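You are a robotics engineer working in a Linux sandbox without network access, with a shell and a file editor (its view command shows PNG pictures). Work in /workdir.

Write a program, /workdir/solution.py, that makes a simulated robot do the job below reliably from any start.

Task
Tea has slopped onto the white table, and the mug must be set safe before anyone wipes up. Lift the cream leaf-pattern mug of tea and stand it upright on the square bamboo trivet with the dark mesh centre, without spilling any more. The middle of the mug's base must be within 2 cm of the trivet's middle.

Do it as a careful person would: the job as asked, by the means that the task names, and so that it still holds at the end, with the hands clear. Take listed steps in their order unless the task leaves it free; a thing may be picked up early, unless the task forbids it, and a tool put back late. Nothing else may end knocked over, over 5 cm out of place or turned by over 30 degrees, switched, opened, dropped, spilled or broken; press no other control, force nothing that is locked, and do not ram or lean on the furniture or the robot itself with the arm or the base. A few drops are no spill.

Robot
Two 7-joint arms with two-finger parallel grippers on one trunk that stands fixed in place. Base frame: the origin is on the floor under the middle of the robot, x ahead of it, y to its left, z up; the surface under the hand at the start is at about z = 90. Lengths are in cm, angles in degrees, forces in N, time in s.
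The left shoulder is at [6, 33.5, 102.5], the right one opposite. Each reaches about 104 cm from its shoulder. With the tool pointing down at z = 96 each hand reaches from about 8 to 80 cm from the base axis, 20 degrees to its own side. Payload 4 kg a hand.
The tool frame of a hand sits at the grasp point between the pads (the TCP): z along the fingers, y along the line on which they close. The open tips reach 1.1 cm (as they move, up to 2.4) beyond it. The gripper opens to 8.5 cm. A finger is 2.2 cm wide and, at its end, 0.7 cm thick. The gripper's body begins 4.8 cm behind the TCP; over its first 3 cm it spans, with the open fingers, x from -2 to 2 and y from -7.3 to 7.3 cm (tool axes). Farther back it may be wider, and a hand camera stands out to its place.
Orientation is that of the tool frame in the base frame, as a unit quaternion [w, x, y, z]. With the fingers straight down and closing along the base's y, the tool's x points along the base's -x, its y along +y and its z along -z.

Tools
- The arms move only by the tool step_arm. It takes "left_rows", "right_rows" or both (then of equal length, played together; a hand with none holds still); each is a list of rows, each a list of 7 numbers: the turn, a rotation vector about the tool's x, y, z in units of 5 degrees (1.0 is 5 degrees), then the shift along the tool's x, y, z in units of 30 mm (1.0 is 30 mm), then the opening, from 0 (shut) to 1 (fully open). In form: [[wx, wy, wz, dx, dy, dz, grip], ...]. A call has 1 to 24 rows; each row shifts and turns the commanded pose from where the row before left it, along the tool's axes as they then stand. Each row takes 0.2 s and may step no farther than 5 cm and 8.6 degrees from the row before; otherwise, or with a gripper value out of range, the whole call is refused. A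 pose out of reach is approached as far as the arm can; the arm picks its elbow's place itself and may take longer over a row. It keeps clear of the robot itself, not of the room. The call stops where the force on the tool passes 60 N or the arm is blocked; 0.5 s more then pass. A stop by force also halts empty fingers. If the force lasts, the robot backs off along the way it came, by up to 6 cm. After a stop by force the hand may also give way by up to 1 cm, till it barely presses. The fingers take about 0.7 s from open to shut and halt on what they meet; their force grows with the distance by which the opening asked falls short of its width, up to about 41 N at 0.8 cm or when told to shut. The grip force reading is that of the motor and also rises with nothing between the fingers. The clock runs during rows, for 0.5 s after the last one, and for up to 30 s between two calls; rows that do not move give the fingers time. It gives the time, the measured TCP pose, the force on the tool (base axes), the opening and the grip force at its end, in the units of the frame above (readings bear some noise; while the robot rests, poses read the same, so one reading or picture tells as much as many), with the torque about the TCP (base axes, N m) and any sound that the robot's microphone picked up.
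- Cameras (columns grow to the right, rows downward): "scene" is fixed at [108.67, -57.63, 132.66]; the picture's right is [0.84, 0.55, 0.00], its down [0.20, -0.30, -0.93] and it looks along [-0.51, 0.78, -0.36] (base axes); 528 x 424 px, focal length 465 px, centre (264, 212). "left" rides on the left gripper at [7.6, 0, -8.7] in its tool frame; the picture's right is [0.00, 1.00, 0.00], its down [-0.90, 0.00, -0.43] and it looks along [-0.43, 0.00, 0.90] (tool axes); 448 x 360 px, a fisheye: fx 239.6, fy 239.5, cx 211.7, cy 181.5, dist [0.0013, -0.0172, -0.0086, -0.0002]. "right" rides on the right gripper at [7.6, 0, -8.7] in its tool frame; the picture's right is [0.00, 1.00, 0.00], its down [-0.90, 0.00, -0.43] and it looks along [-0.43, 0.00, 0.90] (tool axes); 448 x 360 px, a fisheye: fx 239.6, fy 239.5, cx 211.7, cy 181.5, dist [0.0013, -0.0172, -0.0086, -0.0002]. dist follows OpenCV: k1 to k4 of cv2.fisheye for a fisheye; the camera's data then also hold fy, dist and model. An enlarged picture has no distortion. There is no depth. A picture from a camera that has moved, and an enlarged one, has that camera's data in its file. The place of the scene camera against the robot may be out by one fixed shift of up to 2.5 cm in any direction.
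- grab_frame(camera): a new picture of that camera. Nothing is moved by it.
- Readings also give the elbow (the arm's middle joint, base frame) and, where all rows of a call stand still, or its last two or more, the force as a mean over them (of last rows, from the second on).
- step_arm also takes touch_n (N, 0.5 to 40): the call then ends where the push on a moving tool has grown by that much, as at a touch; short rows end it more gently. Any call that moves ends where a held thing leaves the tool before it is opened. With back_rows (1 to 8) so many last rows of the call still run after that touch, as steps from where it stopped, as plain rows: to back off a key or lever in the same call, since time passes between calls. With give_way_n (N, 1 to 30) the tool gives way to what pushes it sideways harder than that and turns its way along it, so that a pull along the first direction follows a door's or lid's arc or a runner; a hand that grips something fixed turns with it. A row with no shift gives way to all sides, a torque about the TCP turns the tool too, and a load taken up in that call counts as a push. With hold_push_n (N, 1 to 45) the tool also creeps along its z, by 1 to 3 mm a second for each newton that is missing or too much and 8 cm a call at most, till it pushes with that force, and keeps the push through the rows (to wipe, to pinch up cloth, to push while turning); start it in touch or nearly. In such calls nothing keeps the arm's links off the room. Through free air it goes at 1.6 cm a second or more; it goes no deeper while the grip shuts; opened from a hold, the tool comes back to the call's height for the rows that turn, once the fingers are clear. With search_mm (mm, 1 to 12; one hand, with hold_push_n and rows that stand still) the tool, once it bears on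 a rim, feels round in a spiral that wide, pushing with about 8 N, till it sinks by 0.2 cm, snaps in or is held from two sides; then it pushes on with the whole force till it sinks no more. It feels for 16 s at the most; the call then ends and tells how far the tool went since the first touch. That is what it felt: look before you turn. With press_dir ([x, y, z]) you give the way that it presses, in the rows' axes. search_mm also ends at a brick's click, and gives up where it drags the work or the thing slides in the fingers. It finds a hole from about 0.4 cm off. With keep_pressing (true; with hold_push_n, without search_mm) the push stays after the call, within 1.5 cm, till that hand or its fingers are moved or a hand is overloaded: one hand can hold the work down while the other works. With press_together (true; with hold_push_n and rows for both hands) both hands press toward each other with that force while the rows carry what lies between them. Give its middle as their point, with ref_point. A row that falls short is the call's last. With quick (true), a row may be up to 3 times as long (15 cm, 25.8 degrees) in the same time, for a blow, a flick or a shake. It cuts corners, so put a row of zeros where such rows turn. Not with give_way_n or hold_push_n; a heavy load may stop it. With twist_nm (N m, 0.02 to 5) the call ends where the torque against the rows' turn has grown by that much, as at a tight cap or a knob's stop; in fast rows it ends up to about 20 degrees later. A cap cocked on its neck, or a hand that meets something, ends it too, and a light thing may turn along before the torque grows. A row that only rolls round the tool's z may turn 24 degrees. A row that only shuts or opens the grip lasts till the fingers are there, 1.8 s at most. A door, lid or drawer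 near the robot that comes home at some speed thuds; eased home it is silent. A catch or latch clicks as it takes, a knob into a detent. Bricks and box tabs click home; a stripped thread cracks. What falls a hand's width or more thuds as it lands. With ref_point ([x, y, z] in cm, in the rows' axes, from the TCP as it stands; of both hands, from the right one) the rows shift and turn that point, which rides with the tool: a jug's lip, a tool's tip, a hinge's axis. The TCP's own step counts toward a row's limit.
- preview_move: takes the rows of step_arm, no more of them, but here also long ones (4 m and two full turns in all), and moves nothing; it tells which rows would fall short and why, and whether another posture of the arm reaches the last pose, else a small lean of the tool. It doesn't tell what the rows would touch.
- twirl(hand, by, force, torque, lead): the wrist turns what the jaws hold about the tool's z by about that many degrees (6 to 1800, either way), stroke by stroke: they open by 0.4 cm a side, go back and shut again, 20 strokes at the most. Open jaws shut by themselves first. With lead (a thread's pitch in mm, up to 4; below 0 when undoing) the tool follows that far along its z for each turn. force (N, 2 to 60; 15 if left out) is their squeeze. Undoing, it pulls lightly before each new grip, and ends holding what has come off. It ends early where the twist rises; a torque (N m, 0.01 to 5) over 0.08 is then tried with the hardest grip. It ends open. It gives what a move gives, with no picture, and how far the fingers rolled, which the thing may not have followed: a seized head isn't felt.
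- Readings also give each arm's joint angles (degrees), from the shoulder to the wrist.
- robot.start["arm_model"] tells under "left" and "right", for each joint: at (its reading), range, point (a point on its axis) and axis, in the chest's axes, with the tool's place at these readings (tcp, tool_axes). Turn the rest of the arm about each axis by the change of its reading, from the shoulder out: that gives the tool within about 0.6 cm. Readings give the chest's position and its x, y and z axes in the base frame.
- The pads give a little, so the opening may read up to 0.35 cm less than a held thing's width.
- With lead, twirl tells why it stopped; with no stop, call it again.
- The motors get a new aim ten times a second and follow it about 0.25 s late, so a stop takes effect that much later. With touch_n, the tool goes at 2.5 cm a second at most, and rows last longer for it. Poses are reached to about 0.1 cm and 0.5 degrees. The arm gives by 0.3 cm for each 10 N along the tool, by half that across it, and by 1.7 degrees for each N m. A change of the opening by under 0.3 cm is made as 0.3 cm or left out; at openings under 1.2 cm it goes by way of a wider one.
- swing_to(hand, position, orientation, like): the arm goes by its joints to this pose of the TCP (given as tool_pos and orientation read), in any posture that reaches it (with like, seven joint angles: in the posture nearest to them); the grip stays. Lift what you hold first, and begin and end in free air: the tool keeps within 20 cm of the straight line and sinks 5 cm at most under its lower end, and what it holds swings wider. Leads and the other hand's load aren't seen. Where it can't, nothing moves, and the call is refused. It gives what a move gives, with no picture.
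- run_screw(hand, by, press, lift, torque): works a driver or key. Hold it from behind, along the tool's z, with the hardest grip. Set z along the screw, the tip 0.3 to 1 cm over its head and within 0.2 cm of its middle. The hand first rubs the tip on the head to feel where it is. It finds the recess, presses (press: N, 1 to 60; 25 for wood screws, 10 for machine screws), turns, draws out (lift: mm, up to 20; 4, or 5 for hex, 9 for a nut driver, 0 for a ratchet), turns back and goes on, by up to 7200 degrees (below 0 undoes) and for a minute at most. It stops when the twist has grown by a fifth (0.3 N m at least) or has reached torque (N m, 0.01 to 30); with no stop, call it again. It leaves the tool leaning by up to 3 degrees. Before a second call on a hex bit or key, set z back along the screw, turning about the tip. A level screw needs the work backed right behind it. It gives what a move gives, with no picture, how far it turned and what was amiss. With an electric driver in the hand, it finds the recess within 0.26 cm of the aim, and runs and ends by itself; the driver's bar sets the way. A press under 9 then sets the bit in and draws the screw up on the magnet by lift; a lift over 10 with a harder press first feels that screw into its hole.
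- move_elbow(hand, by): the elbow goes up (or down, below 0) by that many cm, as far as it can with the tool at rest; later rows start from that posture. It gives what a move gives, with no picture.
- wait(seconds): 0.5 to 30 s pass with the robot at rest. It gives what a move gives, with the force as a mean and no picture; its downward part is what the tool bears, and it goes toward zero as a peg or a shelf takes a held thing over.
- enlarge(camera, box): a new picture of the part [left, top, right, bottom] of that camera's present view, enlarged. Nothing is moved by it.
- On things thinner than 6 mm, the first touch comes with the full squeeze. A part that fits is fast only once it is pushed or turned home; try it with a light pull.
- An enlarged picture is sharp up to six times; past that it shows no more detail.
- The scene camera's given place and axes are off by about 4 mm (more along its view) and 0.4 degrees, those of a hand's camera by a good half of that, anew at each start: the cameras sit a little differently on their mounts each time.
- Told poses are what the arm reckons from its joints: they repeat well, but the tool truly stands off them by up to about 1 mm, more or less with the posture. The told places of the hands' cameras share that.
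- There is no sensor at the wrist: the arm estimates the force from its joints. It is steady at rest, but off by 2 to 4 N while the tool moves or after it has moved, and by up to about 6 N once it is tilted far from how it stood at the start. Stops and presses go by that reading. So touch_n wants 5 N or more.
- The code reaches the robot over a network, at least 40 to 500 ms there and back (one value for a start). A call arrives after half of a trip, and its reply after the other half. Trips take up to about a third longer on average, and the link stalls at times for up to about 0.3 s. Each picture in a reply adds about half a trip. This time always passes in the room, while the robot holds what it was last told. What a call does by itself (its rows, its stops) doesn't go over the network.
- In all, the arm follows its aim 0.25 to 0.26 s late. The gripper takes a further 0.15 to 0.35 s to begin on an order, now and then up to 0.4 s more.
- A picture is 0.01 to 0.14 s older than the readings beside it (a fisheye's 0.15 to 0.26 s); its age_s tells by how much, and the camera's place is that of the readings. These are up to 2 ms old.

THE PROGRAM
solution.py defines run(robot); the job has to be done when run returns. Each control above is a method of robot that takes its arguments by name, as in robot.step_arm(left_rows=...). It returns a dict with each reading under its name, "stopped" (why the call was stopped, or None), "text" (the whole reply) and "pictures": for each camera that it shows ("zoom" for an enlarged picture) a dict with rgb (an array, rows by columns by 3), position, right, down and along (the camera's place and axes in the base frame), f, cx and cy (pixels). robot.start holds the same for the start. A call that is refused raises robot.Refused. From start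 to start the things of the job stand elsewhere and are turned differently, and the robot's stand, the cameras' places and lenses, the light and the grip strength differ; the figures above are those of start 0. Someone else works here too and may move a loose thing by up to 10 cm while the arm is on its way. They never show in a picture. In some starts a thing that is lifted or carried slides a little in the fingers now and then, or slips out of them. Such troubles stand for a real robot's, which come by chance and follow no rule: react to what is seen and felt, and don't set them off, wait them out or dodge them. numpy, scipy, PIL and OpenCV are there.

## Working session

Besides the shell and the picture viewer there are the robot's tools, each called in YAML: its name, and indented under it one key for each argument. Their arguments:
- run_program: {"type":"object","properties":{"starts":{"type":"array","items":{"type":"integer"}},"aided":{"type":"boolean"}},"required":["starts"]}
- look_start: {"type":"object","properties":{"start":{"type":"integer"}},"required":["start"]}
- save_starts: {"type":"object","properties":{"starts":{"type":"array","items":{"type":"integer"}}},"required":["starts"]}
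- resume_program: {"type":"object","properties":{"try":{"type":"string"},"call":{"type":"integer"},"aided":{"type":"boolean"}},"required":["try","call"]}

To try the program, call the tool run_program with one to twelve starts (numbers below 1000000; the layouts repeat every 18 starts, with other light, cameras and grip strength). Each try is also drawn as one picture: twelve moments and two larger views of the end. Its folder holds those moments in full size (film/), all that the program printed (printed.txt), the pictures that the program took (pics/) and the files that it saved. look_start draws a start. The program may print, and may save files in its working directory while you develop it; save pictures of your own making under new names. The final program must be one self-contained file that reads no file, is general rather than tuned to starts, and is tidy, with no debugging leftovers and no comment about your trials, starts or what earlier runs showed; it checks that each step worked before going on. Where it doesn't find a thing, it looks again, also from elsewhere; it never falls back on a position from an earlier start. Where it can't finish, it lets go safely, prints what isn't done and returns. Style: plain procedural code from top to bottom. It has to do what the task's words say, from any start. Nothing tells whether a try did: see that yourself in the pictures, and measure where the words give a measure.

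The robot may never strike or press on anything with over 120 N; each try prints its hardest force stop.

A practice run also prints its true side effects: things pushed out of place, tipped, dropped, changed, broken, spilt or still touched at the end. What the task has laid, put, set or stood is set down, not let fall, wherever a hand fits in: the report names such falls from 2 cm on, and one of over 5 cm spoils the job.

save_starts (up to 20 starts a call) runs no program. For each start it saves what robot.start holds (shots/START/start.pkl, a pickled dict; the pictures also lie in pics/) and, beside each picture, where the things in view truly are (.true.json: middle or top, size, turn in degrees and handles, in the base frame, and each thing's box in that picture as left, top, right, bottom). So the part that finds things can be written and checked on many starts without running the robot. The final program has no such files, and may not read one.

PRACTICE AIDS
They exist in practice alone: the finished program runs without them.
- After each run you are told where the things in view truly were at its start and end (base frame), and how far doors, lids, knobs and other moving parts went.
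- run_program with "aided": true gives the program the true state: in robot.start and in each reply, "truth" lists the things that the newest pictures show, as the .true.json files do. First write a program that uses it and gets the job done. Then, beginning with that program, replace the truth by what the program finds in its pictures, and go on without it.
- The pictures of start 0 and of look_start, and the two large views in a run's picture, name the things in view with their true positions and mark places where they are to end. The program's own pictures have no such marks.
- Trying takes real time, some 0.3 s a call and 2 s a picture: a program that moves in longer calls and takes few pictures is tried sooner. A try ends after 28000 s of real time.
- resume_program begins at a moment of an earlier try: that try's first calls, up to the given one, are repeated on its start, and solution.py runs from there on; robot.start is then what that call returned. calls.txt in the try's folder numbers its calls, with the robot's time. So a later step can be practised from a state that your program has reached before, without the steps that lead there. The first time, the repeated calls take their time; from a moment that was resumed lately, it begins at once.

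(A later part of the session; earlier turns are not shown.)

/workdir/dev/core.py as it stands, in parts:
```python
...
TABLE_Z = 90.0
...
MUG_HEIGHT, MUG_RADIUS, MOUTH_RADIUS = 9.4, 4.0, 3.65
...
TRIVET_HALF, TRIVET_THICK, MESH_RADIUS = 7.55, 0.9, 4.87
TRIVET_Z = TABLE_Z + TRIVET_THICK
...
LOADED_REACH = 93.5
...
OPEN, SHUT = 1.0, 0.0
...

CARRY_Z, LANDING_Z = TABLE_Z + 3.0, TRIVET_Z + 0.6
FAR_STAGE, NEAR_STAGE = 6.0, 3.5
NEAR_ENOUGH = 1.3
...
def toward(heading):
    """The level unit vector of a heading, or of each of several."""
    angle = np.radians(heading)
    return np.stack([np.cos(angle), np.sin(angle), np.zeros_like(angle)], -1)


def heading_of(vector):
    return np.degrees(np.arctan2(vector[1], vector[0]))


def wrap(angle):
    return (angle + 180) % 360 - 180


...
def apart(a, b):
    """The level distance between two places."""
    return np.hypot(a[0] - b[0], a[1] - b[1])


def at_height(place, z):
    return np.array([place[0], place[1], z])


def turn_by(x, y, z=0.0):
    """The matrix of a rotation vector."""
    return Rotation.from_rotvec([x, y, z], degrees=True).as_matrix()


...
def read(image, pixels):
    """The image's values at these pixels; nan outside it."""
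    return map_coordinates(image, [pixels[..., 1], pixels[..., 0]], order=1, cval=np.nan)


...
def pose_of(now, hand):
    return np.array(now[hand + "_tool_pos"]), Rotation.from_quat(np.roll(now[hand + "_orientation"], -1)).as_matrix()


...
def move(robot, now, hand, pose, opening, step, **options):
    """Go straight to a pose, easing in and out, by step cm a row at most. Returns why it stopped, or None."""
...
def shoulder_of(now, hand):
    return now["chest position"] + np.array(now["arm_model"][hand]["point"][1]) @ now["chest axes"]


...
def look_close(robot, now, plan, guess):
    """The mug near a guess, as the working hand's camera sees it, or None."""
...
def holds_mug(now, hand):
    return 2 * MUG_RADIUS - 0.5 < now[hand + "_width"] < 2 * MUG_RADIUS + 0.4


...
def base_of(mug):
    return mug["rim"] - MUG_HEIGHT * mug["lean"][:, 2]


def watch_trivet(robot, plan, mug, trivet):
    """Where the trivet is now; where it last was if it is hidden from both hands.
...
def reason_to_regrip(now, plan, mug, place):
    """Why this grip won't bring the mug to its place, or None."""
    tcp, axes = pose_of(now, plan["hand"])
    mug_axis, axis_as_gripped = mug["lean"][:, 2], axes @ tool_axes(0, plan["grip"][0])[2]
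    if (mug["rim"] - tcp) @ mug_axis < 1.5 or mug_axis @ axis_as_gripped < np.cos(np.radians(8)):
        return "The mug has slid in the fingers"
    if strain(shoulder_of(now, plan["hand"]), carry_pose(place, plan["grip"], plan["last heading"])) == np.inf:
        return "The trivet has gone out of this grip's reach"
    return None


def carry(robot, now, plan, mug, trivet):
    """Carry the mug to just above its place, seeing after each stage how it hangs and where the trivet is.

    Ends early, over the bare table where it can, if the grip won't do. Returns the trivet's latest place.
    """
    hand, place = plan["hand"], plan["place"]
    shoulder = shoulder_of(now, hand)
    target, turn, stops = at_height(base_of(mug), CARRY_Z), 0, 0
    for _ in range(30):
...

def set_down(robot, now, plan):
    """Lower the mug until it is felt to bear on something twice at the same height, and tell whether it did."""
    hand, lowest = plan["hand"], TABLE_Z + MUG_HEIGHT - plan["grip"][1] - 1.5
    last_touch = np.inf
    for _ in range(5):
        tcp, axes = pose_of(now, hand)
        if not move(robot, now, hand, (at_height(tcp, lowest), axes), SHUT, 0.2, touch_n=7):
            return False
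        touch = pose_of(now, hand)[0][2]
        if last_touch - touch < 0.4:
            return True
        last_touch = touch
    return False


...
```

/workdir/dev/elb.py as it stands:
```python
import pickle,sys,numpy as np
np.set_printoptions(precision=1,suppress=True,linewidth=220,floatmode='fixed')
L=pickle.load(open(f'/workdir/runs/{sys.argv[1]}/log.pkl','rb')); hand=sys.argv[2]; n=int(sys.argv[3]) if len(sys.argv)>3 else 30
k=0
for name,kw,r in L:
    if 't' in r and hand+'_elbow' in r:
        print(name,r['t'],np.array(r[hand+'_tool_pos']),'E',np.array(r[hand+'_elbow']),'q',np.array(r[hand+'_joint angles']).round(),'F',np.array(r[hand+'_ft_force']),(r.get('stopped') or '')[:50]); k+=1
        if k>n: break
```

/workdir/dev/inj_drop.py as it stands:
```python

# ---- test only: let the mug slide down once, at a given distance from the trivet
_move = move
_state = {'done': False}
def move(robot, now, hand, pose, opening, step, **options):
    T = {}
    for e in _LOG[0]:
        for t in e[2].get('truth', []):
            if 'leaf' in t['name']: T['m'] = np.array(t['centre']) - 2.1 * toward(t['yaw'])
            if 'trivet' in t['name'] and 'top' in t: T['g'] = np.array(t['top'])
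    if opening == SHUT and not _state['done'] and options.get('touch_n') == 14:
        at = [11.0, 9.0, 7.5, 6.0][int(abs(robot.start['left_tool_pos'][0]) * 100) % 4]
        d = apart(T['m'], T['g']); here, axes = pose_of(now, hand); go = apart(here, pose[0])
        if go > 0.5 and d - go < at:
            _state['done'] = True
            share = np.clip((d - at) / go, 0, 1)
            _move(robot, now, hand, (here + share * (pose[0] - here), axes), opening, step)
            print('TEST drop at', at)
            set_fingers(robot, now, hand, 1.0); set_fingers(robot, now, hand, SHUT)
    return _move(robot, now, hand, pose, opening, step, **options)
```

run_program:
  starts: [154,159,160,161,172,177,178,179]
  aided: true

```text
start 154: the program ran to its end; ended at 55 s after 26 calls; force stops 0; side effects: leaf pattern mug was let fall 5 cm into its place; picture: runs/012_start154/film.png
truly, at the start (base frame, cm): leaf pattern mug middle [49.0, -14.2, 94.7], turned 57.0 degrees; bamboo trivet top [71.7, 5.2, 90.9], turned -44.0 degrees; bamboo trivet middle [71.6, 5.2, 90.4], turned -40.0 degrees; paper napkin middle [65.0, -44.2, 91.2], its own corners [[65.3, -32.1, 91.1], [53.2, -41.8, 91.2], [64.6, -56.2, 91.0], [76.8, -46.6, 91.2]], 100% lying open; paper napkin middle [65.3, -44.3, 91.5], its own corners [[65.2, -32.8, 93.2], [53.4, -42.2, 91.4], [65.3, -56.3, 91.4], [77.1, -46.3, 91.5]], 100% lying open; paper napkin middle [65.2, -44.0, 90.8], its own corners [[65.3, -32.0, 90.8], [53.3, -41.9, 90.8], [65.0, -56.1, 90.7], [77.0, -46.2, 90.8]], 100% lying open; paper napkin middle [65.6, -44.3, 91.3], its own corners [[65.4, -32.3, 91.3], [53.7, -42.4, 91.3], [65.8, -56.3, 91.2], [77.5, -46.2, 91.3]], 100% lying open; paper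 napkin middle [65.2, -43.9, 90.3], its own corners [[65.4, -31.9, 90.3], [53.4, -41.6, 90.3], [65.0, -55.9, 90.1], [77.0, -46.1, 90.3]], 100% lying open; paper napkin middle [65.2, -44.4, 90.4], its own corners [[65.6, -32.3, 90.4], [53.4, -42.0, 90.4], [64.9, -56.4, 90.2], [77.0, -46.7, 90.4]], 100% lying open; paper napkin middle [65.4, -44.3, 90.5], its own corners [[65.5, -32.3, 90.5], [53.5, -42.2, 90.5], [65.3, -56.3, 90.4], [77.2, -46.4, 90.5]], 100% lying open; paper napkin middle [65.3, -44.0, 90.1], its own corners [[65.0, -32.0, 90.1], [53.4, -42.3, 90.0], [65.6, -56.1, 89.9], [77.2, -45.8, 90.1]], 100% lying open; paper napkin middle [65.5, -44.1, 90.2], its own corners [[65.3, -32.1, 90.2], [53.6, -42.3, 90.1], [65.7, -56.1, 90.0], [77.4, -45.9, 90.2]], 100% lying open
truly, at the end (base frame, cm): leaf pattern mug middle [49.6, -16.2, 94.7], turned 48.0 degrees; bamboo trivet top [71.7, 5.2, 90.9], turned -44.0 degrees; bamboo trivet middle [71.6, 5.2, 90.4], turned -40.0 degrees; paper napkin middle [65.0, -44.2, 91.2], its own corners [[65.3, -32.1, 91.1], [53.2, -41.8, 91.2], [64.6, -56.2, 91.0], [76.8, -46.6, 91.2]], 100% lying open; paper napkin middle [65.2, -43.9, 90.3], its own corners [[65.4, -31.9, 90.3], [53.4, -41.6, 90.3], [65.0, -55.9, 90.1], [77.0, -46.1, 90.3]], 100% lying open; paper napkin middle [65.3, -44.3, 91.5], its own corners [[65.2, -32.8, 93.2], [53.4, -42.2, 91.4], [65.3, -56.3, 91.4], [77.1, -46.3, 91.5]], 100% lying open; paper napkin middle [65.6, -44.3, 91.3], its own corners [[65.4, -32.3, 91.3], [53.7, -42.4, 91.3], [65.8, -56.3, 91.2], [77.5, -46.2, 91.3]], 100% lying open
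TEST fall from 4.5

start 159: the program ran to its end; ended at 50 s after 26 calls; force stops 0; side effects: leaf pattern mug was let fall 4 cm into its place; picture: runs/012_start159/film.png
truly, at the start (base frame, cm): leaf pattern mug middle [69.5, -13.8, 94.7], turned 57.0 degrees; bamboo trivet top [93.8, 5.8, 90.9], turned -42.0 degrees; paper napkin middle [72.0, -44.2, 91.2], its own corners [[72.4, -32.1, 91.1], [60.3, -41.8, 91.2], [71.7, -56.2, 91.0], [83.8, -46.6, 91.2]], 100% lying open; paper napkin middle [72.3, -44.3, 91.5], its own corners [[72.3, -32.8, 93.2], [60.5, -42.2, 91.4], [72.3, -56.3, 91.4], [84.2, -46.3, 91.5]], 100% lying open; paper napkin middle [72.2, -44.1, 90.8], its own corners [[72.4, -32.0, 90.8], [60.4, -41.9, 90.8], [72.1, -56.1, 90.7], [84.1, -46.2, 90.8]], 100% lying open; paper napkin middle [72.3, -43.9, 90.3], its own corners [[72.5, -31.9, 90.3], [60.5, -41.6, 90.3], [72.1, -55.9, 90.1], [84.1, -46.1, 90.3]], 100% lying open; paper napkin middle [72.7, -44.3, 91.3], its own corners [[72.5, -32.3, 91.3], [60.8, -42.4, 91.3], [72.8, -56.3, 91.2], [84.6, -46.2, 91.3]], 100% lying open; paper napkin middle [72.3, -44.4, 90.4], its own corners [[72.6, -32.3, 90.4], [60.5, -42.0, 90.4], [72.0, -56.4, 90.2], [84.1, -46.7, 90.4]], 100% lying open; paper napkin middle [72.4, -44.0, 90.1], its own corners [[72.1, -32.0, 90.1], [60.5, -42.3, 90.0], [72.6, -56.1, 89.9], [84.3, -45.8, 90.1]], 100% lying open; paper napkin middle [72.5, -44.3, 90.5], its own corners [[72.5, -32.3, 90.5], [60.6, -42.2, 90.5], [72.4, -56.3, 90.4], [84.3, -46.4, 90.5]], 100% lying open
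truly, at the end (base frame, cm): leaf pattern mug middle [68.7, -13.7, 94.7], turned 61.0 degrees; bamboo trivet top [93.8, 5.8, 90.9], turned -42.0 degrees; paper napkin middle [72.0, -44.2, 91.2], its own corners [[72.4, -32.1, 91.1], [60.3, -41.8, 91.2], [71.7, -56.2, 91.0], [83.8, -46.6, 91.2]], 100% lying open; paper napkin middle [72.3, -44.3, 91.5], its own corners [[72.3, -32.8, 93.2], [60.5, -42.2, 91.4], [72.3, -56.3, 91.4], [84.2, -46.3, 91.5]], 100% lying open; paper napkin middle [72.2, -44.1, 90.8], its own corners [[72.4, -32.0, 90.8], [60.4, -41.9, 90.8], [72.1, -56.1, 90.7], [84.1, -46.2, 90.8]], 100% lying open; paper napkin middle [72.3, -43.9, 90.3], its own corners [[72.5, -31.9, 90.3], [60.5, -41.6, 90.3], [72.1, -55.9, 90.1], [84.1, -46.1, 90.3]], 100% lying open; paper napkin middle [72.7, -44.3, 91.3], its own corners [[72.5, -32.3, 91.3], [60.8, -42.4, 91.3], [72.8, -56.3, 91.2], [84.6, -46.2, 91.3]], 100% lying open; paper napkin middle [72.6, -44.1, 90.2], its own corners [[72.4, -32.1, 90.2], [60.7, -42.3, 90.1], [72.8, -56.1, 90.0], [84.5, -45.9, 90.2]], 100% lying open; paper napkin middle [72.3, -44.4, 90.4], its own corners [[72.6, -32.3, 90.4], [60.5, -42.0, 90.4], [72.0, -56.4, 90.2], [84.1, -46.7, 90.4]], 100% lying open; bamboo trivet middle [93.6, 5.8, 90.4], turned -38.0 degrees
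TEST fall from 6.0

start 160: the program ran to its end; ended at 48 s after 26 calls; force stops 0; side effects: spilled 1 ml, and the words allow no drop; leaf pattern mug was let fall 4 cm into its place; picture: runs/012_start160/film.png
truly, at the start (base frame, cm): leaf pattern mug middle [80.1, -21.8, 94.7], turned 57.0 degrees; bamboo trivet top [60.2, -16.5, 90.9], turned -140.0 degrees; bamboo trivet middle [60.2, -16.4, 90.4], turned -136.0 degrees
truly, at the end (base frame, cm): leaf pattern mug middle [81.1, -22.0, 94.7], turned 104.0 degrees; bamboo trivet top [60.2, -16.5, 90.9], turned -140.0 degrees; bamboo trivet middle [60.2, -16.4, 90.4], turned -136.0 degrees; paper napkin middle [69.1, -47.8, 91.3], its own corners [[69.0, -35.8, 91.3], [57.3, -46.0, 91.3], [69.3, -59.9, 91.2], [81.0, -49.7, 91.3]], 100% lying open; paper napkin middle [68.8, -47.8, 91.5], its own corners [[68.8, -36.3, 93.2], [57.0, -45.7, 91.4], [68.8, -59.8, 91.4], [80.6, -49.8, 91.5]], 100% lying open; paper napkin middle [68.7, -47.4, 90.3], its own corners [[69.0, -35.4, 90.3], [56.9, -45.2, 90.3], [68.5, -59.4, 90.1], [80.6, -49.7, 90.3]], 100% lying open; paper napkin middle [68.5, -47.7, 91.2], its own corners [[68.9, -35.7, 91.1], [56.7, -45.3, 91.2], [68.2, -59.7, 91.0], [80.3, -50.1, 91.2]], 100% lying open
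TEST fall from 4.5

start 161: the program ran to its end; ended at 49 s after 25 calls; force stops 0; side effects: tea mug was dropped, not set down; leaf pattern mug was let fall 6 cm into its place; picture: runs/012_start161/film.png
truly, at the start (base frame, cm): leaf pattern mug middle [72.5, 7.7, 94.7], turned 57.0 degrees; bamboo trivet top [86.8, 24.5, 90.9], turned 10.0 degrees
truly, at the end (base frame, cm): leaf pattern mug middle [71.7, 7.2, 94.7], turned 64.0 degrees; bamboo trivet top [86.8, 24.5, 90.9], turned 10.0 degrees; bamboo trivet middle [86.8, 24.4, 90.4], turned 14.0 degrees
TEST fall from 6.0

start 172: the program ran to its end; ended at 49 s after 25 calls; force stops 0; side effects: tea mug was dropped, not set down; leaf pattern mug was let fall 6 cm into its place; picture: runs/012_start172/film.png
truly, at the start (base frame, cm): leaf pattern mug middle [49.0, -14.2, 94.7], turned 57.0 degrees; bamboo trivet top [71.7, 5.2, 90.9], turned -44.0 degrees; bamboo trivet middle [71.6, 5.2, 90.4], turned -40.0 degrees
truly, at the end (base frame, cm): leaf pattern mug middle [49.4, -13.7, 94.7], turned 55.0 degrees; bamboo trivet top [71.7, 5.2, 90.9], turned -44.0 degrees; bamboo trivet middle [71.6, 5.2, 90.4], turned -40.0 degrees; paper napkin middle [65.0, -44.2, 91.2], its own corners [[65.3, -32.1, 91.1], [53.2, -41.8, 91.2], [64.6, -56.2, 91.0], [76.8, -46.6, 91.2]], 100% lying open; paper napkin middle [65.2, -44.0, 90.8], its own corners [[65.3, -32.0, 90.8], [53.3, -41.9, 90.8], [65.0, -56.1, 90.7], [77.0, -46.2, 90.8]], 100% lying open; paper napkin middle [65.3, -44.3, 91.5], its own corners [[65.2, -32.8, 93.2], [53.4, -42.2, 91.4], [65.3, -56.3, 91.4], [77.1, -46.3, 91.5]], 100% lying open; paper napkin middle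 [65.2, -43.9, 90.3], its own corners [[65.4, -31.9, 90.3], [53.4, -41.6, 90.3], [65.0, -55.9, 90.1], [77.0, -46.1, 90.3]], 100% lying open; paper napkin middle [65.6, -44.3, 91.3], its own corners [[65.4, -32.3, 91.3], [53.7, -42.4, 91.3], [65.8, -56.3, 91.2], [77.5, -46.2, 91.3]], 100% lying open
TEST fall from 6.0

start 177: the program ran to its end; ended at 50 s after 26 calls; force stops 0; side effects: spilled 2 ml, and the words allow no drop; tea mug was dropped, not set down; something was spilt; leaf pattern mug was let fall 5 cm into its place; picture: runs/012_start177/film.png
truly, at the start (base frame, cm): leaf pattern mug middle [69.5, -13.8, 94.7], turned 57.0 degrees; bamboo trivet top [93.8, 5.8, 90.9], turned -42.0 degrees
truly, at the end (base frame, cm): leaf pattern mug middle [70.3, -12.6, 94.7], turned -5.0 degrees; bamboo trivet top [93.8, 5.8, 90.9], turned -42.0 degrees; paper napkin middle [72.1, -44.2, 91.2], its own corners [[72.4, -32.1, 91.1], [60.3, -41.8, 91.2], [71.7, -56.2, 91.0], [83.8, -46.6, 91.2]], 100% lying open; paper napkin middle [72.3, -44.3, 91.5], its own corners [[72.3, -32.8, 93.2], [60.5, -42.2, 91.4], [72.3, -56.3, 91.4], [84.2, -46.3, 91.5]], 100% lying open; paper napkin middle [72.2, -44.0, 90.8], its own corners [[72.4, -32.0, 90.8], [60.4, -41.9, 90.8], [72.1, -56.1, 90.7], [84.1, -46.2, 90.8]], 100% lying open; paper napkin middle [72.3, -43.9, 90.3], its own corners [[72.5, -31.8, 90.3], [60.5, -41.6, 90.3], [72.1, -55.9, 90.1], [84.1, -46.1, 90.3]], 100% lying open; paper napkin middle [72.7, -44.3, 91.3], its own corners [[72.5, -32.3, 91.3], [60.8, -42.4, 91.3], [72.9, -56.3, 91.2], [84.6, -46.2, 91.3]], 100% lying open; paper napkin middle [72.6, -44.4, 91.0], its own corners [[72.7, -32.3, 91.0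], [60.8, -42.3, 91.0], [72.6, -56.4, 90.9], [84.5, -46.4, 91.0]], 100% lying open; paper napkin middle [72.4, -44.0, 90.1], its own corners [[72.1, -32.0, 90.1], [60.5, -42.3, 90.0], [72.7, -56.1, 89.9], [84.3, -45.8, 90.1]], 100% lying open; paper napkin middle [72.6, -44.1, 90.2], its own corners [[72.4, -32.1, 90.2], [60.7, -42.3, 90.1], [72.8, -56.1, 90.0], [84.5, -45.9, 90.2]], 100% lying open; paper napkin middle [72.5, -44.3, 90.5], its own corners [[72.5, -32.3, 90.5], [60.6, -42.2, 90.5], [72.4, -56.3, 90.4], [84.3, -46.4, 90.5]], 100% lying open; paper napkin middle [72.3, -44.4, 90.4], its own corners [[72.6, -32.3, 90.4], [60.5, -42.0, 90.4], [72.0, -56.4, 90.2], [84.1, -46.7, 90.4]], 100% lying open; bamboo trivet middle [93.6, 5.8, 90.4], turned -38.0 degrees
TEST fall from 6.0

start 178: the program ran to its end; ended at 56 s after 25 calls; force stops 0; side effects: tea mug was dropped, not set down; leaf pattern mug was let fall 6 cm into its place; picture: runs/012_start178/film.png
truly, at the start (base frame, cm): leaf pattern mug middle [80.1, -21.8, 94.7], turned 57.0 degrees; bamboo trivet top [60.2, -16.5, 90.9], turned -140.0 degrees; bamboo trivet middle [60.2, -16.4, 90.4], turned -136.0 degrees
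truly, at the end (base frame, cm): leaf pattern mug middle [80.2, -20.9, 94.7], turned 67.0 degrees; bamboo trivet top [60.2, -16.5, 90.9], turned -140.0 degrees; bamboo trivet middle [60.2, -16.4, 90.4], turned -136.0 degrees; paper napkin middle [69.1, -47.8, 91.3], its own corners [[69.0, -35.8, 91.3], [57.3, -46.0, 91.3], [69.3, -59.9, 91.2], [81.0, -49.7, 91.3]], 100% lying open; paper napkin middle [68.8, -47.8, 91.5], its own corners [[68.8, -36.3, 93.2], [57.0, -45.7, 91.4], [68.8, -59.8, 91.4], [80.6, -49.8, 91.5]], 100% lying open; paper napkin middle [68.7, -47.6, 90.8], its own corners [[68.9, -35.6, 90.8], [56.9, -45.4, 90.8], [68.6, -59.6, 90.7], [80.5, -49.8, 90.8]], 100% lying open; paper napkin middle [68.5, -47.7, 91.2], its own corners [[68.9, -35.7, 91.1], [56.7, -45.3, 91.2], [68.2, -59.7, 91.0], [80.3, -50.1, 91.2]], 100% lying open; paper napkin middle [69.1, -47.9, 91.0], its own corners [[69.1, -35.9, 91.0], [57.3, -45.8, 91.0], [69.1, -59.9, 90.9], [81.0, -50.0, 91.0]], 100% lying open; paper napkin middle [68.7, -47.4, 90.3], its own corners [[69.0, -35.4, 90.3], [56.9, -45.2, 90.3], [68.5, -59.4, 90.1], [80.6, -49.7, 90.3]], 100% lying open; paper napkin middle [69.1, -47.6, 90.2], its own corners [[68.9, -35.6, 90.2], [57.2, -45.8, 90.1], [69.3, -59.7, 90.0], [81.0, -49.5, 90.2]], 100% lying open; paper napkin middle [68.9, -47.8, 90.5], its own corners [[69.0, -35.8, 90.5], [57.1, -45.7, 90.5], [68.9, -59.9, 90.4], [80.8, -50.0, 90.5]], 100% lying open; paper napkin middle [68.8, -47.9, 90.4], its own corners [[69.1, -35.9, 90.4], [57.0, -45.5, 90.4], [68.4, -59.9, 90.2], [80.6, -50.3, 90.4]], 100% lying open
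TEST fall from 6.0

start 179: the program ran to its end; ended at 47 s after 26 calls; force stops 0; side effects: none; picture: runs/012_start179/film.png
truly, at the start (base frame, cm): leaf pattern mug middle [72.5, 7.8, 94.7], turned 57.0 degrees; bamboo trivet top [86.8, 24.5, 90.9], turned 10.0 degrees
truly, at the end (base frame, cm): leaf pattern mug middle [73.1, 7.8, 94.7], turned 58.0 degrees; bamboo trivet top [86.8, 24.5, 90.9], turned 10.0 degrees; bamboo trivet middle [86.8, 24.4, 90.4], turned 14.0 degrees
TEST fall from 3.0
```

```bash
cd /workdir && python3 - <<'E'
p='dev/core.py'; s=open(p).read()
def rep(a,b):
    global s
    assert s.count(a)==1,(s.count(a),a)
    s=s.replace(a,b)
a=s.index('def carry(robot'); b=s.index('def set_down(')
s=s[:a]+'''def on_even_ground(base, trivet):
    """Whether the mug would stand level if it were set down here: wholly on the table, or well inside the trivet."""
    near_edge = TRIVET_HALF - 1.2 < apart(base, trivet) < np.sqrt(2) * TRIVET_HALF + MUG_RADIUS
    return base[2] < TABLE_Z + 0.4 or not near_edge


def carry(robot, now, plan, mug, trivet):
    """Carry the mug to just above its place, seeing after each stage how it hangs and where the trivet is.

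    Ends early, on even ground where it can, if the grip won't do. Returns the trivet's latest place.
    """
    hand, place = plan["hand"], plan["place"]
    shoulder = shoulder_of(now, hand)
    target, turn, hitches = at_height(base_of(mug), CARRY_Z), 0, 0
    for _ in range(40):
        # The stage puts the middle of the mug's base on the target, with the mug upright.
        tcp, axes = pose_of(now, hand)
        change = turn_by(0, 0, turn) @ mug["lean"].T
        rim_in_hand = axes.T @ (mug["rim"] - tcp)
        pose = target + change @ (tcp - base_of(mug)), change @ axes
        stopped = move(robot, now, hand, pose, SHUT, 0.6, touch_n=14)

        tcp, axes = pose_of(now, hand)
        mug = holds_mug(now, hand) and look_close(robot, now, plan, tcp + axes @ rim_in_hand)
        if not mug:
            print("The mug has slipped from its place in the fingers.")
            break
        trivet = watch_trivet(robot, plan, mug, trivet)
        if plan["to trivet"]:
            short = np.clip(apart(trivet, shoulder) - LOADED_REACH - 1, 0, 0.5)
            place = trivet - short * toward(heading_of(trivet - shoulder))

        base = base_of(mug)
        left, turn_left = apart(base, place), wrap(plan["last heading"] - heading_of(axes[:, 2]))
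        if left < 0.4 and (plan["to trivet"] or abs(turn_left) < 5):
            break
        sunk = base[2] < target[2] - 0.45
        hitches += bool(stopped or sunk)
        reason = "The arm keeps falling short" if hitches > 4 else reason_to_regrip(now, plan, mug, place)
        if reason and on_even_ground(base, trivet) or hitches > 7:
            print(f"{reason}; setting the mug down for a new grip.")
            break

        # A mug that has sunk is raised on the spot. Stages are short near the trivet, lest a slipping mug shove it.
        gone = 0 if sunk else min(left, NEAR_STAGE if apart(base, trivet) < 18 else FAR_STAGE)
        share = gone / left if left > 0.4 else 1
        turn = np.clip(share * turn_left, -20, 20)
        target = at_height(base + share * (place - base), CARRY_Z)
    return trivet


'''+s[b:]
rep('CARRY_Z, LANDING_Z = TABLE_Z + 3.0, TRIVET_Z + 0.6\n','CARRY_Z = TABLE_Z + 2.2\n')
rep('return "The mug has slid in the fingers"','return "The fingers have slid on the mug"')
open(p,'w').write(s)
E
(cat dev/core.py dev/tail.py; echo 'CARRY_Z = TABLE_Z + 1.4') > solution.py
```

```text
(no output)
```

run_program:
  starts: [118,123,112]
  aided: true

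```text
start 118: the program ran to its end; ended at 91 s after 71 calls; force stops 0; side effects: none; picture: runs/013_start118/film.png
truly, at the start (base frame, cm): leaf pattern mug middle [49.0, -14.2, 94.7], turned 57.0 degrees; bamboo trivet top [71.7, 5.2, 90.9], turned -44.0 degrees
truly, at the end (base frame, cm): leaf pattern mug middle [73.1, 6.5, 95.6], turned 34.0 degrees; bamboo trivet top [71.7, 5.3, 90.9], turned -44.0 degrees
Done: the mug stands 0.2 cm from the trivet's middle.

start 123: the program ran to its end; ended at 93 s after 76 calls; force stops 0; side effects: none; picture: runs/013_start123/film.png
truly, at the start (base frame, cm): leaf pattern mug middle [69.5, -13.8, 94.7], turned 57.0 degrees; bamboo trivet top [93.8, 5.8, 90.9], turned -42.0 degrees
truly, at the end (base frame, cm): leaf pattern mug middle [95.3, 7.4, 95.6], turned 38.0 degrees; bamboo trivet top [93.8, 5.8, 90.9], turned -42.0 degrees
Done: the mug stands 0.3 cm from the trivet's middle.

start 112: the program ran to its end; ended at 112 s after 80 calls; force stops 0; side effects: none; picture: runs/013_start112/film.png
truly, at the start (base frame, cm): leaf pattern mug middle [57.5, -10.4, 94.7], turned 57.0 degrees; bamboo trivet top [98.4, -5.6, 90.9], turned -73.0 degrees; paper napkin middle [72.0, -44.2, 91.2], its own corners [[72.4, -32.1, 91.1], [60.3, -41.8, 91.2], [71.7, -56.2, 91.0], [83.8, -46.6, 91.2]], 100% lying open
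truly, at the end (base frame, cm): leaf pattern mug middle [99.7, -5.3, 95.6], turned 5.0 degrees; bamboo trivet top [98.4, -5.6, 90.9], turned -73.0 degrees
Done: the mug stands 0.6 cm from the trivet's middle.
```

```bash
cd /workdir && sed -i "s/tilt {m\['tilt'\]}\" if m else ''/tilt {m['tilt']} yaw {m['yaw']} hd {heading_of(pose_of(r,hand)[1][:,2]):.0f}\" if m else ''/" dev/rep.py && python3 dev/rep.py '013_*' | cut -c1-200 | uniq -c;  python3 dev/rep.py '013_start112' v | cut -c1-200 | grep -v grab_frame | grep -v enlarge | tail -34; python3 dev/elb.py 013_start112 right 40 | tail -18
```

```text
      1 013_start112 t=110.2 elbow>=118 stops=2
      1   survey mug err [ 0.0 -0.1  0.0] handle err 3 trivet err [ 0.2 -0.1] true miss 42.6
      1   plan right (20, 3.0, 0, 54) hd 74->26 to [98.6 -5.7 90.9] True
      1   !! slid to depth 2.6 tilt 1 foot 90.8 to trivet 36.5 w 8.08 stop=
      1       trivet [ 0.3 -0.6]
      1   survey mug err [ 0.3 -0.3  0.0] handle err 4 trivet err [0.1 0.1] true miss 0.8
      1 013_start118 t=89.0 elbow>=127 stops=2
      1   survey mug err [ 0.2 -0.1  0.0] handle err 3 trivet err [0.1 0.0] true miss 31.9
      1   plan right (20, 3.0, 0, 54) hd 74->51 to [71.8  5.2 90.9] True
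      1   survey mug err [0.3 0.1 0.0] handle err 8 trivet err [-0.0 -0.1] true miss 0.3
      1 013_start123 t=92.0 elbow>=117 stops=2
      1   survey mug err [0.2 0.2 0.0] handle err 9 trivet err [0.4 0.3] true miss 33.2
      1   plan left (20, 3.0, 0, 54) hd 12->-7 to [94.2  6.1 90.9] True
      1       trivet [0.0 0.7]
      1       trivet [-0.0  0.7]
      1       trivet [0.0 0.7]
      1   survey mug err [0.4 0.2 0.0] handle err 4 trivet err [0.1 0.3] true miss 0.3
    step_arm t=48.5 [ 62.3 -11.3  97.7] F[-0.3  1.2 -6.8] w8.08 mug[ 62.3 -11.4 100.3] tilt 1 yaw 46.0 hd 67 
      look [0.1 0.3 0.1] tilt 0.8 q 1.00
      trivet [ 0.3 -0.6]
    step_arm t=53.8 [ 68.2 -10.6  98.2] F[ 0.1  1.3 -7.1] w8.08 mug[ 68.3 -10.6 100.8] tilt 0 yaw 39.0 hd 60 
      look [0.1 0.2 0.0] tilt 0.1 q 1.00
      trivet [ 0.3 -0.6]
    step_arm t=59.0 [74.2 -9.8 98.2] F[-0.5  1.4 -6.5] w8.08 mug[ 74.2  -9.8 100.8] tilt 1 yaw 32.0 hd 53 
      look [ 0.1  0.2 -0.0] tilt 0.1 q 1.00
      trivet [ 0.3 -0.6]
    step_arm t=64.2 [80.2 -8.9 98.2] F[-0.6  1.6 -5.7] w8.08 mug[ 80.2  -8.9 100.8] tilt 0 yaw 26.0 hd 47 
      look [0.1 0.1 0.0] tilt 0.2 q 1.00
      trivet [0.3 0.1]
    step_arm t=69.7 [86.0 -7.8 98.2] F[ 0.0  2.5 -7.0] w8.08 mug[ 86.0  -7.9 100.8] tilt 1 yaw 19.0 hd 40 
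      look [0.2 0.2 0.1] tilt 0.1 q 0.99
      trivet [0.1 0.4]
    step_arm t=73.9 [89.5 -7.1 98.1] F[-0.4  1.6 -7.8] w8.08 mug[ 89.5  -7.1 100.7] tilt 1 yaw 15.0 hd 36 
      look [0.2 0.1 0.0] tilt 0.2 q 0.99
      trivet [0.1 0.5]
    step_arm t=78.2 [92.9 -6.4 98.2] F[-0.8  1.5 -6.8] w8.08 mug[ 92.9  -6.4 100.9] tilt 0 yaw 11.0 hd 32 
      look [0.2 0.1 0.1] tilt 0.1 q 0.99
      trivet [0.1 0.4]
    step_arm t=83.2 [96.3 -5.6 97.9] F[ 0.7  1.2 -6.4] w8.08 mug[ 96.3  -5.7 100.5] tilt 0 yaw 7.0 hd 28 
      look [0.2 0.1 0.0] tilt 0.1 q 0.98
      trivet [-0.1  0.5]
    step_arm t=86.3 [97.6 -5.3 97.9] F[-0.3  0.3 -6.4] w8.08 mug[ 97.6  -5.4 100.4] tilt 1 yaw 5.0 hd 26 
      look [0.2 0.2 0.0] tilt 0.2 q 0.96
      trivet [-0.1  0.3]
    step_arm t=91.2 [97.6 -5.4 97.7] F[ 0.2  1.8 -2.8] w8.08 mug[ 97.6  -5.4 100.3] tilt 0 yaw 5.0 hd 26 stopped in row 15 (right hand): the force on the tool changed by as much as was 
    step_arm t=93.9 [97.6 -5.5 97.7] F[ 0.8  1.8 -2.1] w8.08 mug[ 97.6  -5.5 100.3] tilt 0 yaw 5.0 hd 26 stopped in row 10 (right hand): the force on the tool changed by as much as was 
    step_arm t=96.2 [97.7 -5.5 97.6] F[-0.3  2.1 -1.6] w8.51 mug[ 97.6  -5.5 100.3] tilt 0 yaw 5.0 hd 26 
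    step_arm t=100.0 [ 90.5  -8.9 100.3] F[-0.6  0.0 -2.0] w8.51 mug[ 97.6  -5.5 100.3] tilt 0 yaw 5.0 hd 26 
    step_arm t=103.3 [ 83.9 -12.2 120.1] F[-0.7  0.5 -0.6] w8.51 mug[ 97.6  -5.5 100.3] tilt 0 yaw 5.0 hd 26 
    swing_to t=110.2 [ 40.0 -43.0 135.0] F[-0.2 -0.6 -0.2] w8.51 mug[ 97.6  -5.5 100.3] tilt 0 yaw 5.0 hd 40 
  survey mug err [ 0.3 -0.3  0.0] handle err 4 trivet err [0.1 0.1] true miss 0.8
step_arm 39.3 [ 56.4 -12.1  96.4] E [ 30.9 -53.9 129.2] q [-39.0  51.0 -45.0 109.0 -66.0  39.0 140.0] F [ 0.5 -0.3 -1.5] 
step_arm 41.4 [ 56.4 -12.1  96.4] E [ 30.9 -53.9 129.2] q [-39.0  51.0 -46.0 109.0 -66.0  39.0 140.0] F [ 0.0 -0.2 -1.1] 
step_arm 43.3 [ 56.4 -12.1  97.8] E [ 30.1 -53.4 130.3] q [-39.0  49.0 -46.0 109.0 -66.0  40.0 138.0] F [ 0.6 -0.3 -6.1] 
step_arm 48.5 [ 62.3 -11.3  97.7] E [ 32.2 -52.4 129.1] q [-35.0  51.0 -46.0 104.0 -71.0  34.0 138.0] F [-0.3  1.2 -6.8] 
step_arm 53.8 [ 68.2 -10.6  98.2] E [ 34.2 -51.5 127.6] q [-32.0  54.0 -48.0  98.0 -78.0  27.0 140.0] F [ 0.1  1.3 -7.1] 
step_arm 59.0 [74.2 -9.8 98.2] E [ 36.6 -50.1 125.7] q [-28.0  57.0 -50.0  92.0 -87.0  20.0 144.0] F [-0.5  1.4 -6.5] 
step_arm 64.2 [80.2 -8.9 98.2] E [ 39.1 -47.8 123.7] q [-23.0  60.0 -50.0  84.0 -95.0  13.0 149.0] F [-0.6  1.6 -5.7] 
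step_arm 69.7 [86.0 -7.8 98.2] E [ 40.8 -40.9 124.7] q [ -12.0   59.0  -37.0   75.0 -110.0   14.0  151.0] F [ 0.0  2.5 -7.0] 
step_arm 73.9 [89.5 -7.1 98.1] E [ 42.1 -38.3 123.5] q [  -7.0   60.0  -34.0   68.0 -114.0   12.0  150.0] F [-0.4  1.6 -7.8] 
step_arm 78.2 [92.9 -6.4 98.2] E [ 43.1 -34.8 122.3] q [  -2.0   62.0  -29.0   61.0 -116.0   10.0  146.0] F [-0.8  1.5 -6.8] 
step_arm 83.2 [96.3 -5.6 97.9] E [ 44.3 -32.3 119.8] q [   2.0   66.0  -28.0   52.0 -114.0    4.0  143.0] F [ 0.7  1.2 -6.4] 
step_arm 86.3 [97.6 -5.3 97.9] E [ 45.0 -31.9 118.3] q [   3.0   68.0  -31.0   47.0 -111.0    0.0  142.0] F [-0.3  0.3 -6.4] 
step_arm 91.2 [97.6 -5.4 97.7] E [ 44.9 -31.4 118.5] q [   3.0   68.0  -28.0   48.0 -117.0    2.0  146.0] F [ 0.2  1.8 -2.8] stopped in row 15 (right hand): the force on the t
step_arm 93.9 [97.6 -5.5 97.7] E [ 44.8 -31.1 118.7] q [   4.0   68.0  -26.0   48.0 -118.0    4.0  144.0] F [ 0.8  1.8 -2.1] stopped in row 10 (right hand): the force on the t
step_arm 96.2 [97.7 -5.5 97.6] E [ 44.9 -31.5 118.4] q [   3.0   68.0  -28.0   48.0 -116.0    2.0  145.0] F [-0.3  2.1 -1.6] 
step_arm 100.0 [ 90.5  -8.9 100.3] E [ 39.2 -29.0 128.0] q [   8.0   53.0   -6.0   72.0 -136.0   19.0  147.0] F [-0.6  0.0 -2.0] 
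step_arm 103.3 [ 83.9 -12.2 120.1] E [ 31.9 -42.6 134.2] q [ -19.0   42.0  -55.0   73.0 -116.0  -13.0  147.0] F [-0.7  0.5 -0.6] 
swing_to 110.2 [ 40.0 -43.0 135.0] E [  5.4 -33.5 144.6] q [-22.0  -1.0  36.0  72.0 -52.0 108.0  80.0] F [-0.2 -0.6 -0.2] 
```

```bash
cd /workdir && cat dev/core.py dev/tail.py dev/inj_drop.py > solution.py; sed -i 's/print(.TEST drop at., at)/print("TEST drop at", at)/' dev/inj_drop.py
```

```text
(no output)
```

run_program:
  starts: [129,143,136,141,161,172,178,177]
  aided: true

```text
start 129: the program ran to its end; ended at 202 s after 121 calls; force stops 0; side effects: none; picture: runs/014_start129/film.png
truly, at the start (base frame, cm): leaf pattern mug middle [58.9, -32.1, 94.7], turned 57.0 degrees; bamboo trivet top [88.1, -4.9, 90.9], turned 168.0 degrees
truly, at the end (base frame, cm): leaf pattern mug middle [89.6, -3.6, 95.6], turned 40.0 degrees; bamboo trivet top [88.1, -4.8, 90.9], turned 167.0 degrees
TEST drop at 11.0
The fingers have slid on the mug; setting the mug down for a new grip.
Done: the mug stands 0.2 cm from the trivet's middle.

start 143: the program ran to its end; ended at 209 s after 144 calls; force stops 0; side effects: none; picture: runs/014_start143/film.png
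truly, at the start (base frame, cm): leaf pattern mug middle [72.5, 7.7, 94.7], turned 57.0 degrees; bamboo trivet top [86.8, 24.5, 90.9], turned 10.0 degrees
truly, at the end (base frame, cm): leaf pattern mug middle [89.8, 27.8, 95.6], turned 57.0 degrees; bamboo trivet top [88.8, 26.1, 90.9], turned 11.0 degrees
The fingers have slid on the mug; setting the mug down for a new grip.
The fingers have slid on the mug; setting the mug down for a new grip.
TEST drop at 6.0
Done: the mug stands 0.1 cm from the trivet's middle.

start 136: the program ran to its end; ended at 150 s after 116 calls; force stops 0; side effects: none; picture: runs/014_start136/film.png
truly, at the start (base frame, cm): leaf pattern mug middle [49.0, -14.2, 94.7], turned 57.0 degrees; bamboo trivet top [71.7, 5.2, 90.9], turned -44.0 degrees; bamboo trivet middle [71.6, 5.2, 90.4], turned -40.0 degrees
truly, at the end (base frame, cm): leaf pattern mug middle [73.4, 7.1, 95.6], turned 35.0 degrees; bamboo trivet top [72.2, 5.7, 90.9], turned -44.0 degrees
TEST drop at 11.0
The fingers have slid on the mug; setting the mug down for a new grip.
Done: the mug stands 0.2 cm from the trivet's middle.

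start 141: the program ran to its end; ended at 117 s after 87 calls; force stops 0; side effects: none; picture: runs/014_start141/film.png
truly, at the start (base frame, cm): leaf pattern mug middle [69.5, -13.8, 94.7], turned 57.0 degrees; bamboo trivet top [93.8, 5.8, 90.9], turned -42.0 degrees
truly, at the end (base frame, cm): leaf pattern mug middle [95.5, 7.5, 95.6], turned 44.0 degrees; bamboo trivet top [94.2, 6.1, 90.9], turned -42.0 degrees
TEST drop at 9.0
Done: the mug stands 0.0 cm from the trivet's middle.

start 161: the program ran to its end; ended at 107 s after 83 calls; force stops 0; side effects: none; picture: runs/014_start161/film.png
truly, at the start (base frame, cm): leaf pattern mug middle [72.5, 7.7, 94.7], turned 57.0 degrees; bamboo trivet top [86.8, 24.5, 90.9], turned 10.0 degrees
truly, at the end (base frame, cm): leaf pattern mug middle [88.3, 26.7, 95.6], turned 55.0 degrees; bamboo trivet top [87.0, 24.8, 90.9], turned 10.0 degrees
TEST drop at 9.0
Done: the mug stands 0.5 cm from the trivet's middle.

start 172: the program ran to its end; ended at 123 s after 101 calls; force stops 0; side effects: none; picture: runs/014_start172/film.png
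truly, at the start (base frame, cm): leaf pattern mug middle [49.0, -14.2, 94.7], turned 57.0 degrees; bamboo trivet top [71.7, 5.2, 90.9], turned -44.0 degrees; bamboo trivet middle [71.6, 5.2, 90.4], turned -40.0 degrees
truly, at the end (base frame, cm): leaf pattern mug middle [73.2, 6.8, 95.6], turned 37.0 degrees; bamboo trivet top [72.0, 5.4, 90.9], turned -44.0 degrees
TEST drop at 7.5
Done: the mug stands 0.2 cm from the trivet's middle.

start 178: the program ran to its end; ended at 119 s after 76 calls; force stops 0; side effects: none; picture: runs/014_start178/film.png
truly, at the start (base frame, cm): leaf pattern mug middle [80.1, -21.8, 94.7], turned 57.0 degrees; bamboo trivet top [60.2, -16.5, 90.9], turned -140.0 degrees; bamboo trivet middle [60.2, -16.4, 90.4], turned -136.0 degrees
truly, at the end (base frame, cm): leaf pattern mug middle [60.6, -14.5, 95.6], turned 68.0 degrees; bamboo trivet top [60.0, -16.4, 90.9], turned -140.0 degrees
TEST drop at 7.5
Done: the mug stands 0.1 cm from the trivet's middle.

start 177: the program ran to its end; ended at 113 s after 90 calls; force stops 0; side effects: none; picture: runs/014_start177/film.png
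truly, at the start (base frame, cm): leaf pattern mug middle [69.5, -13.8, 94.7], turned 57.0 degrees; bamboo trivet top [93.8, 5.8, 90.9], turned -42.0 degrees
truly, at the end (base frame, cm): leaf pattern mug middle [95.5, 7.6, 95.6], turned 45.0 degrees; bamboo trivet top [94.2, 6.3, 90.9], turned -42.0 degrees
TEST drop at 9.0
Done: the mug stands 0.2 cm from the trivet's middle.
```

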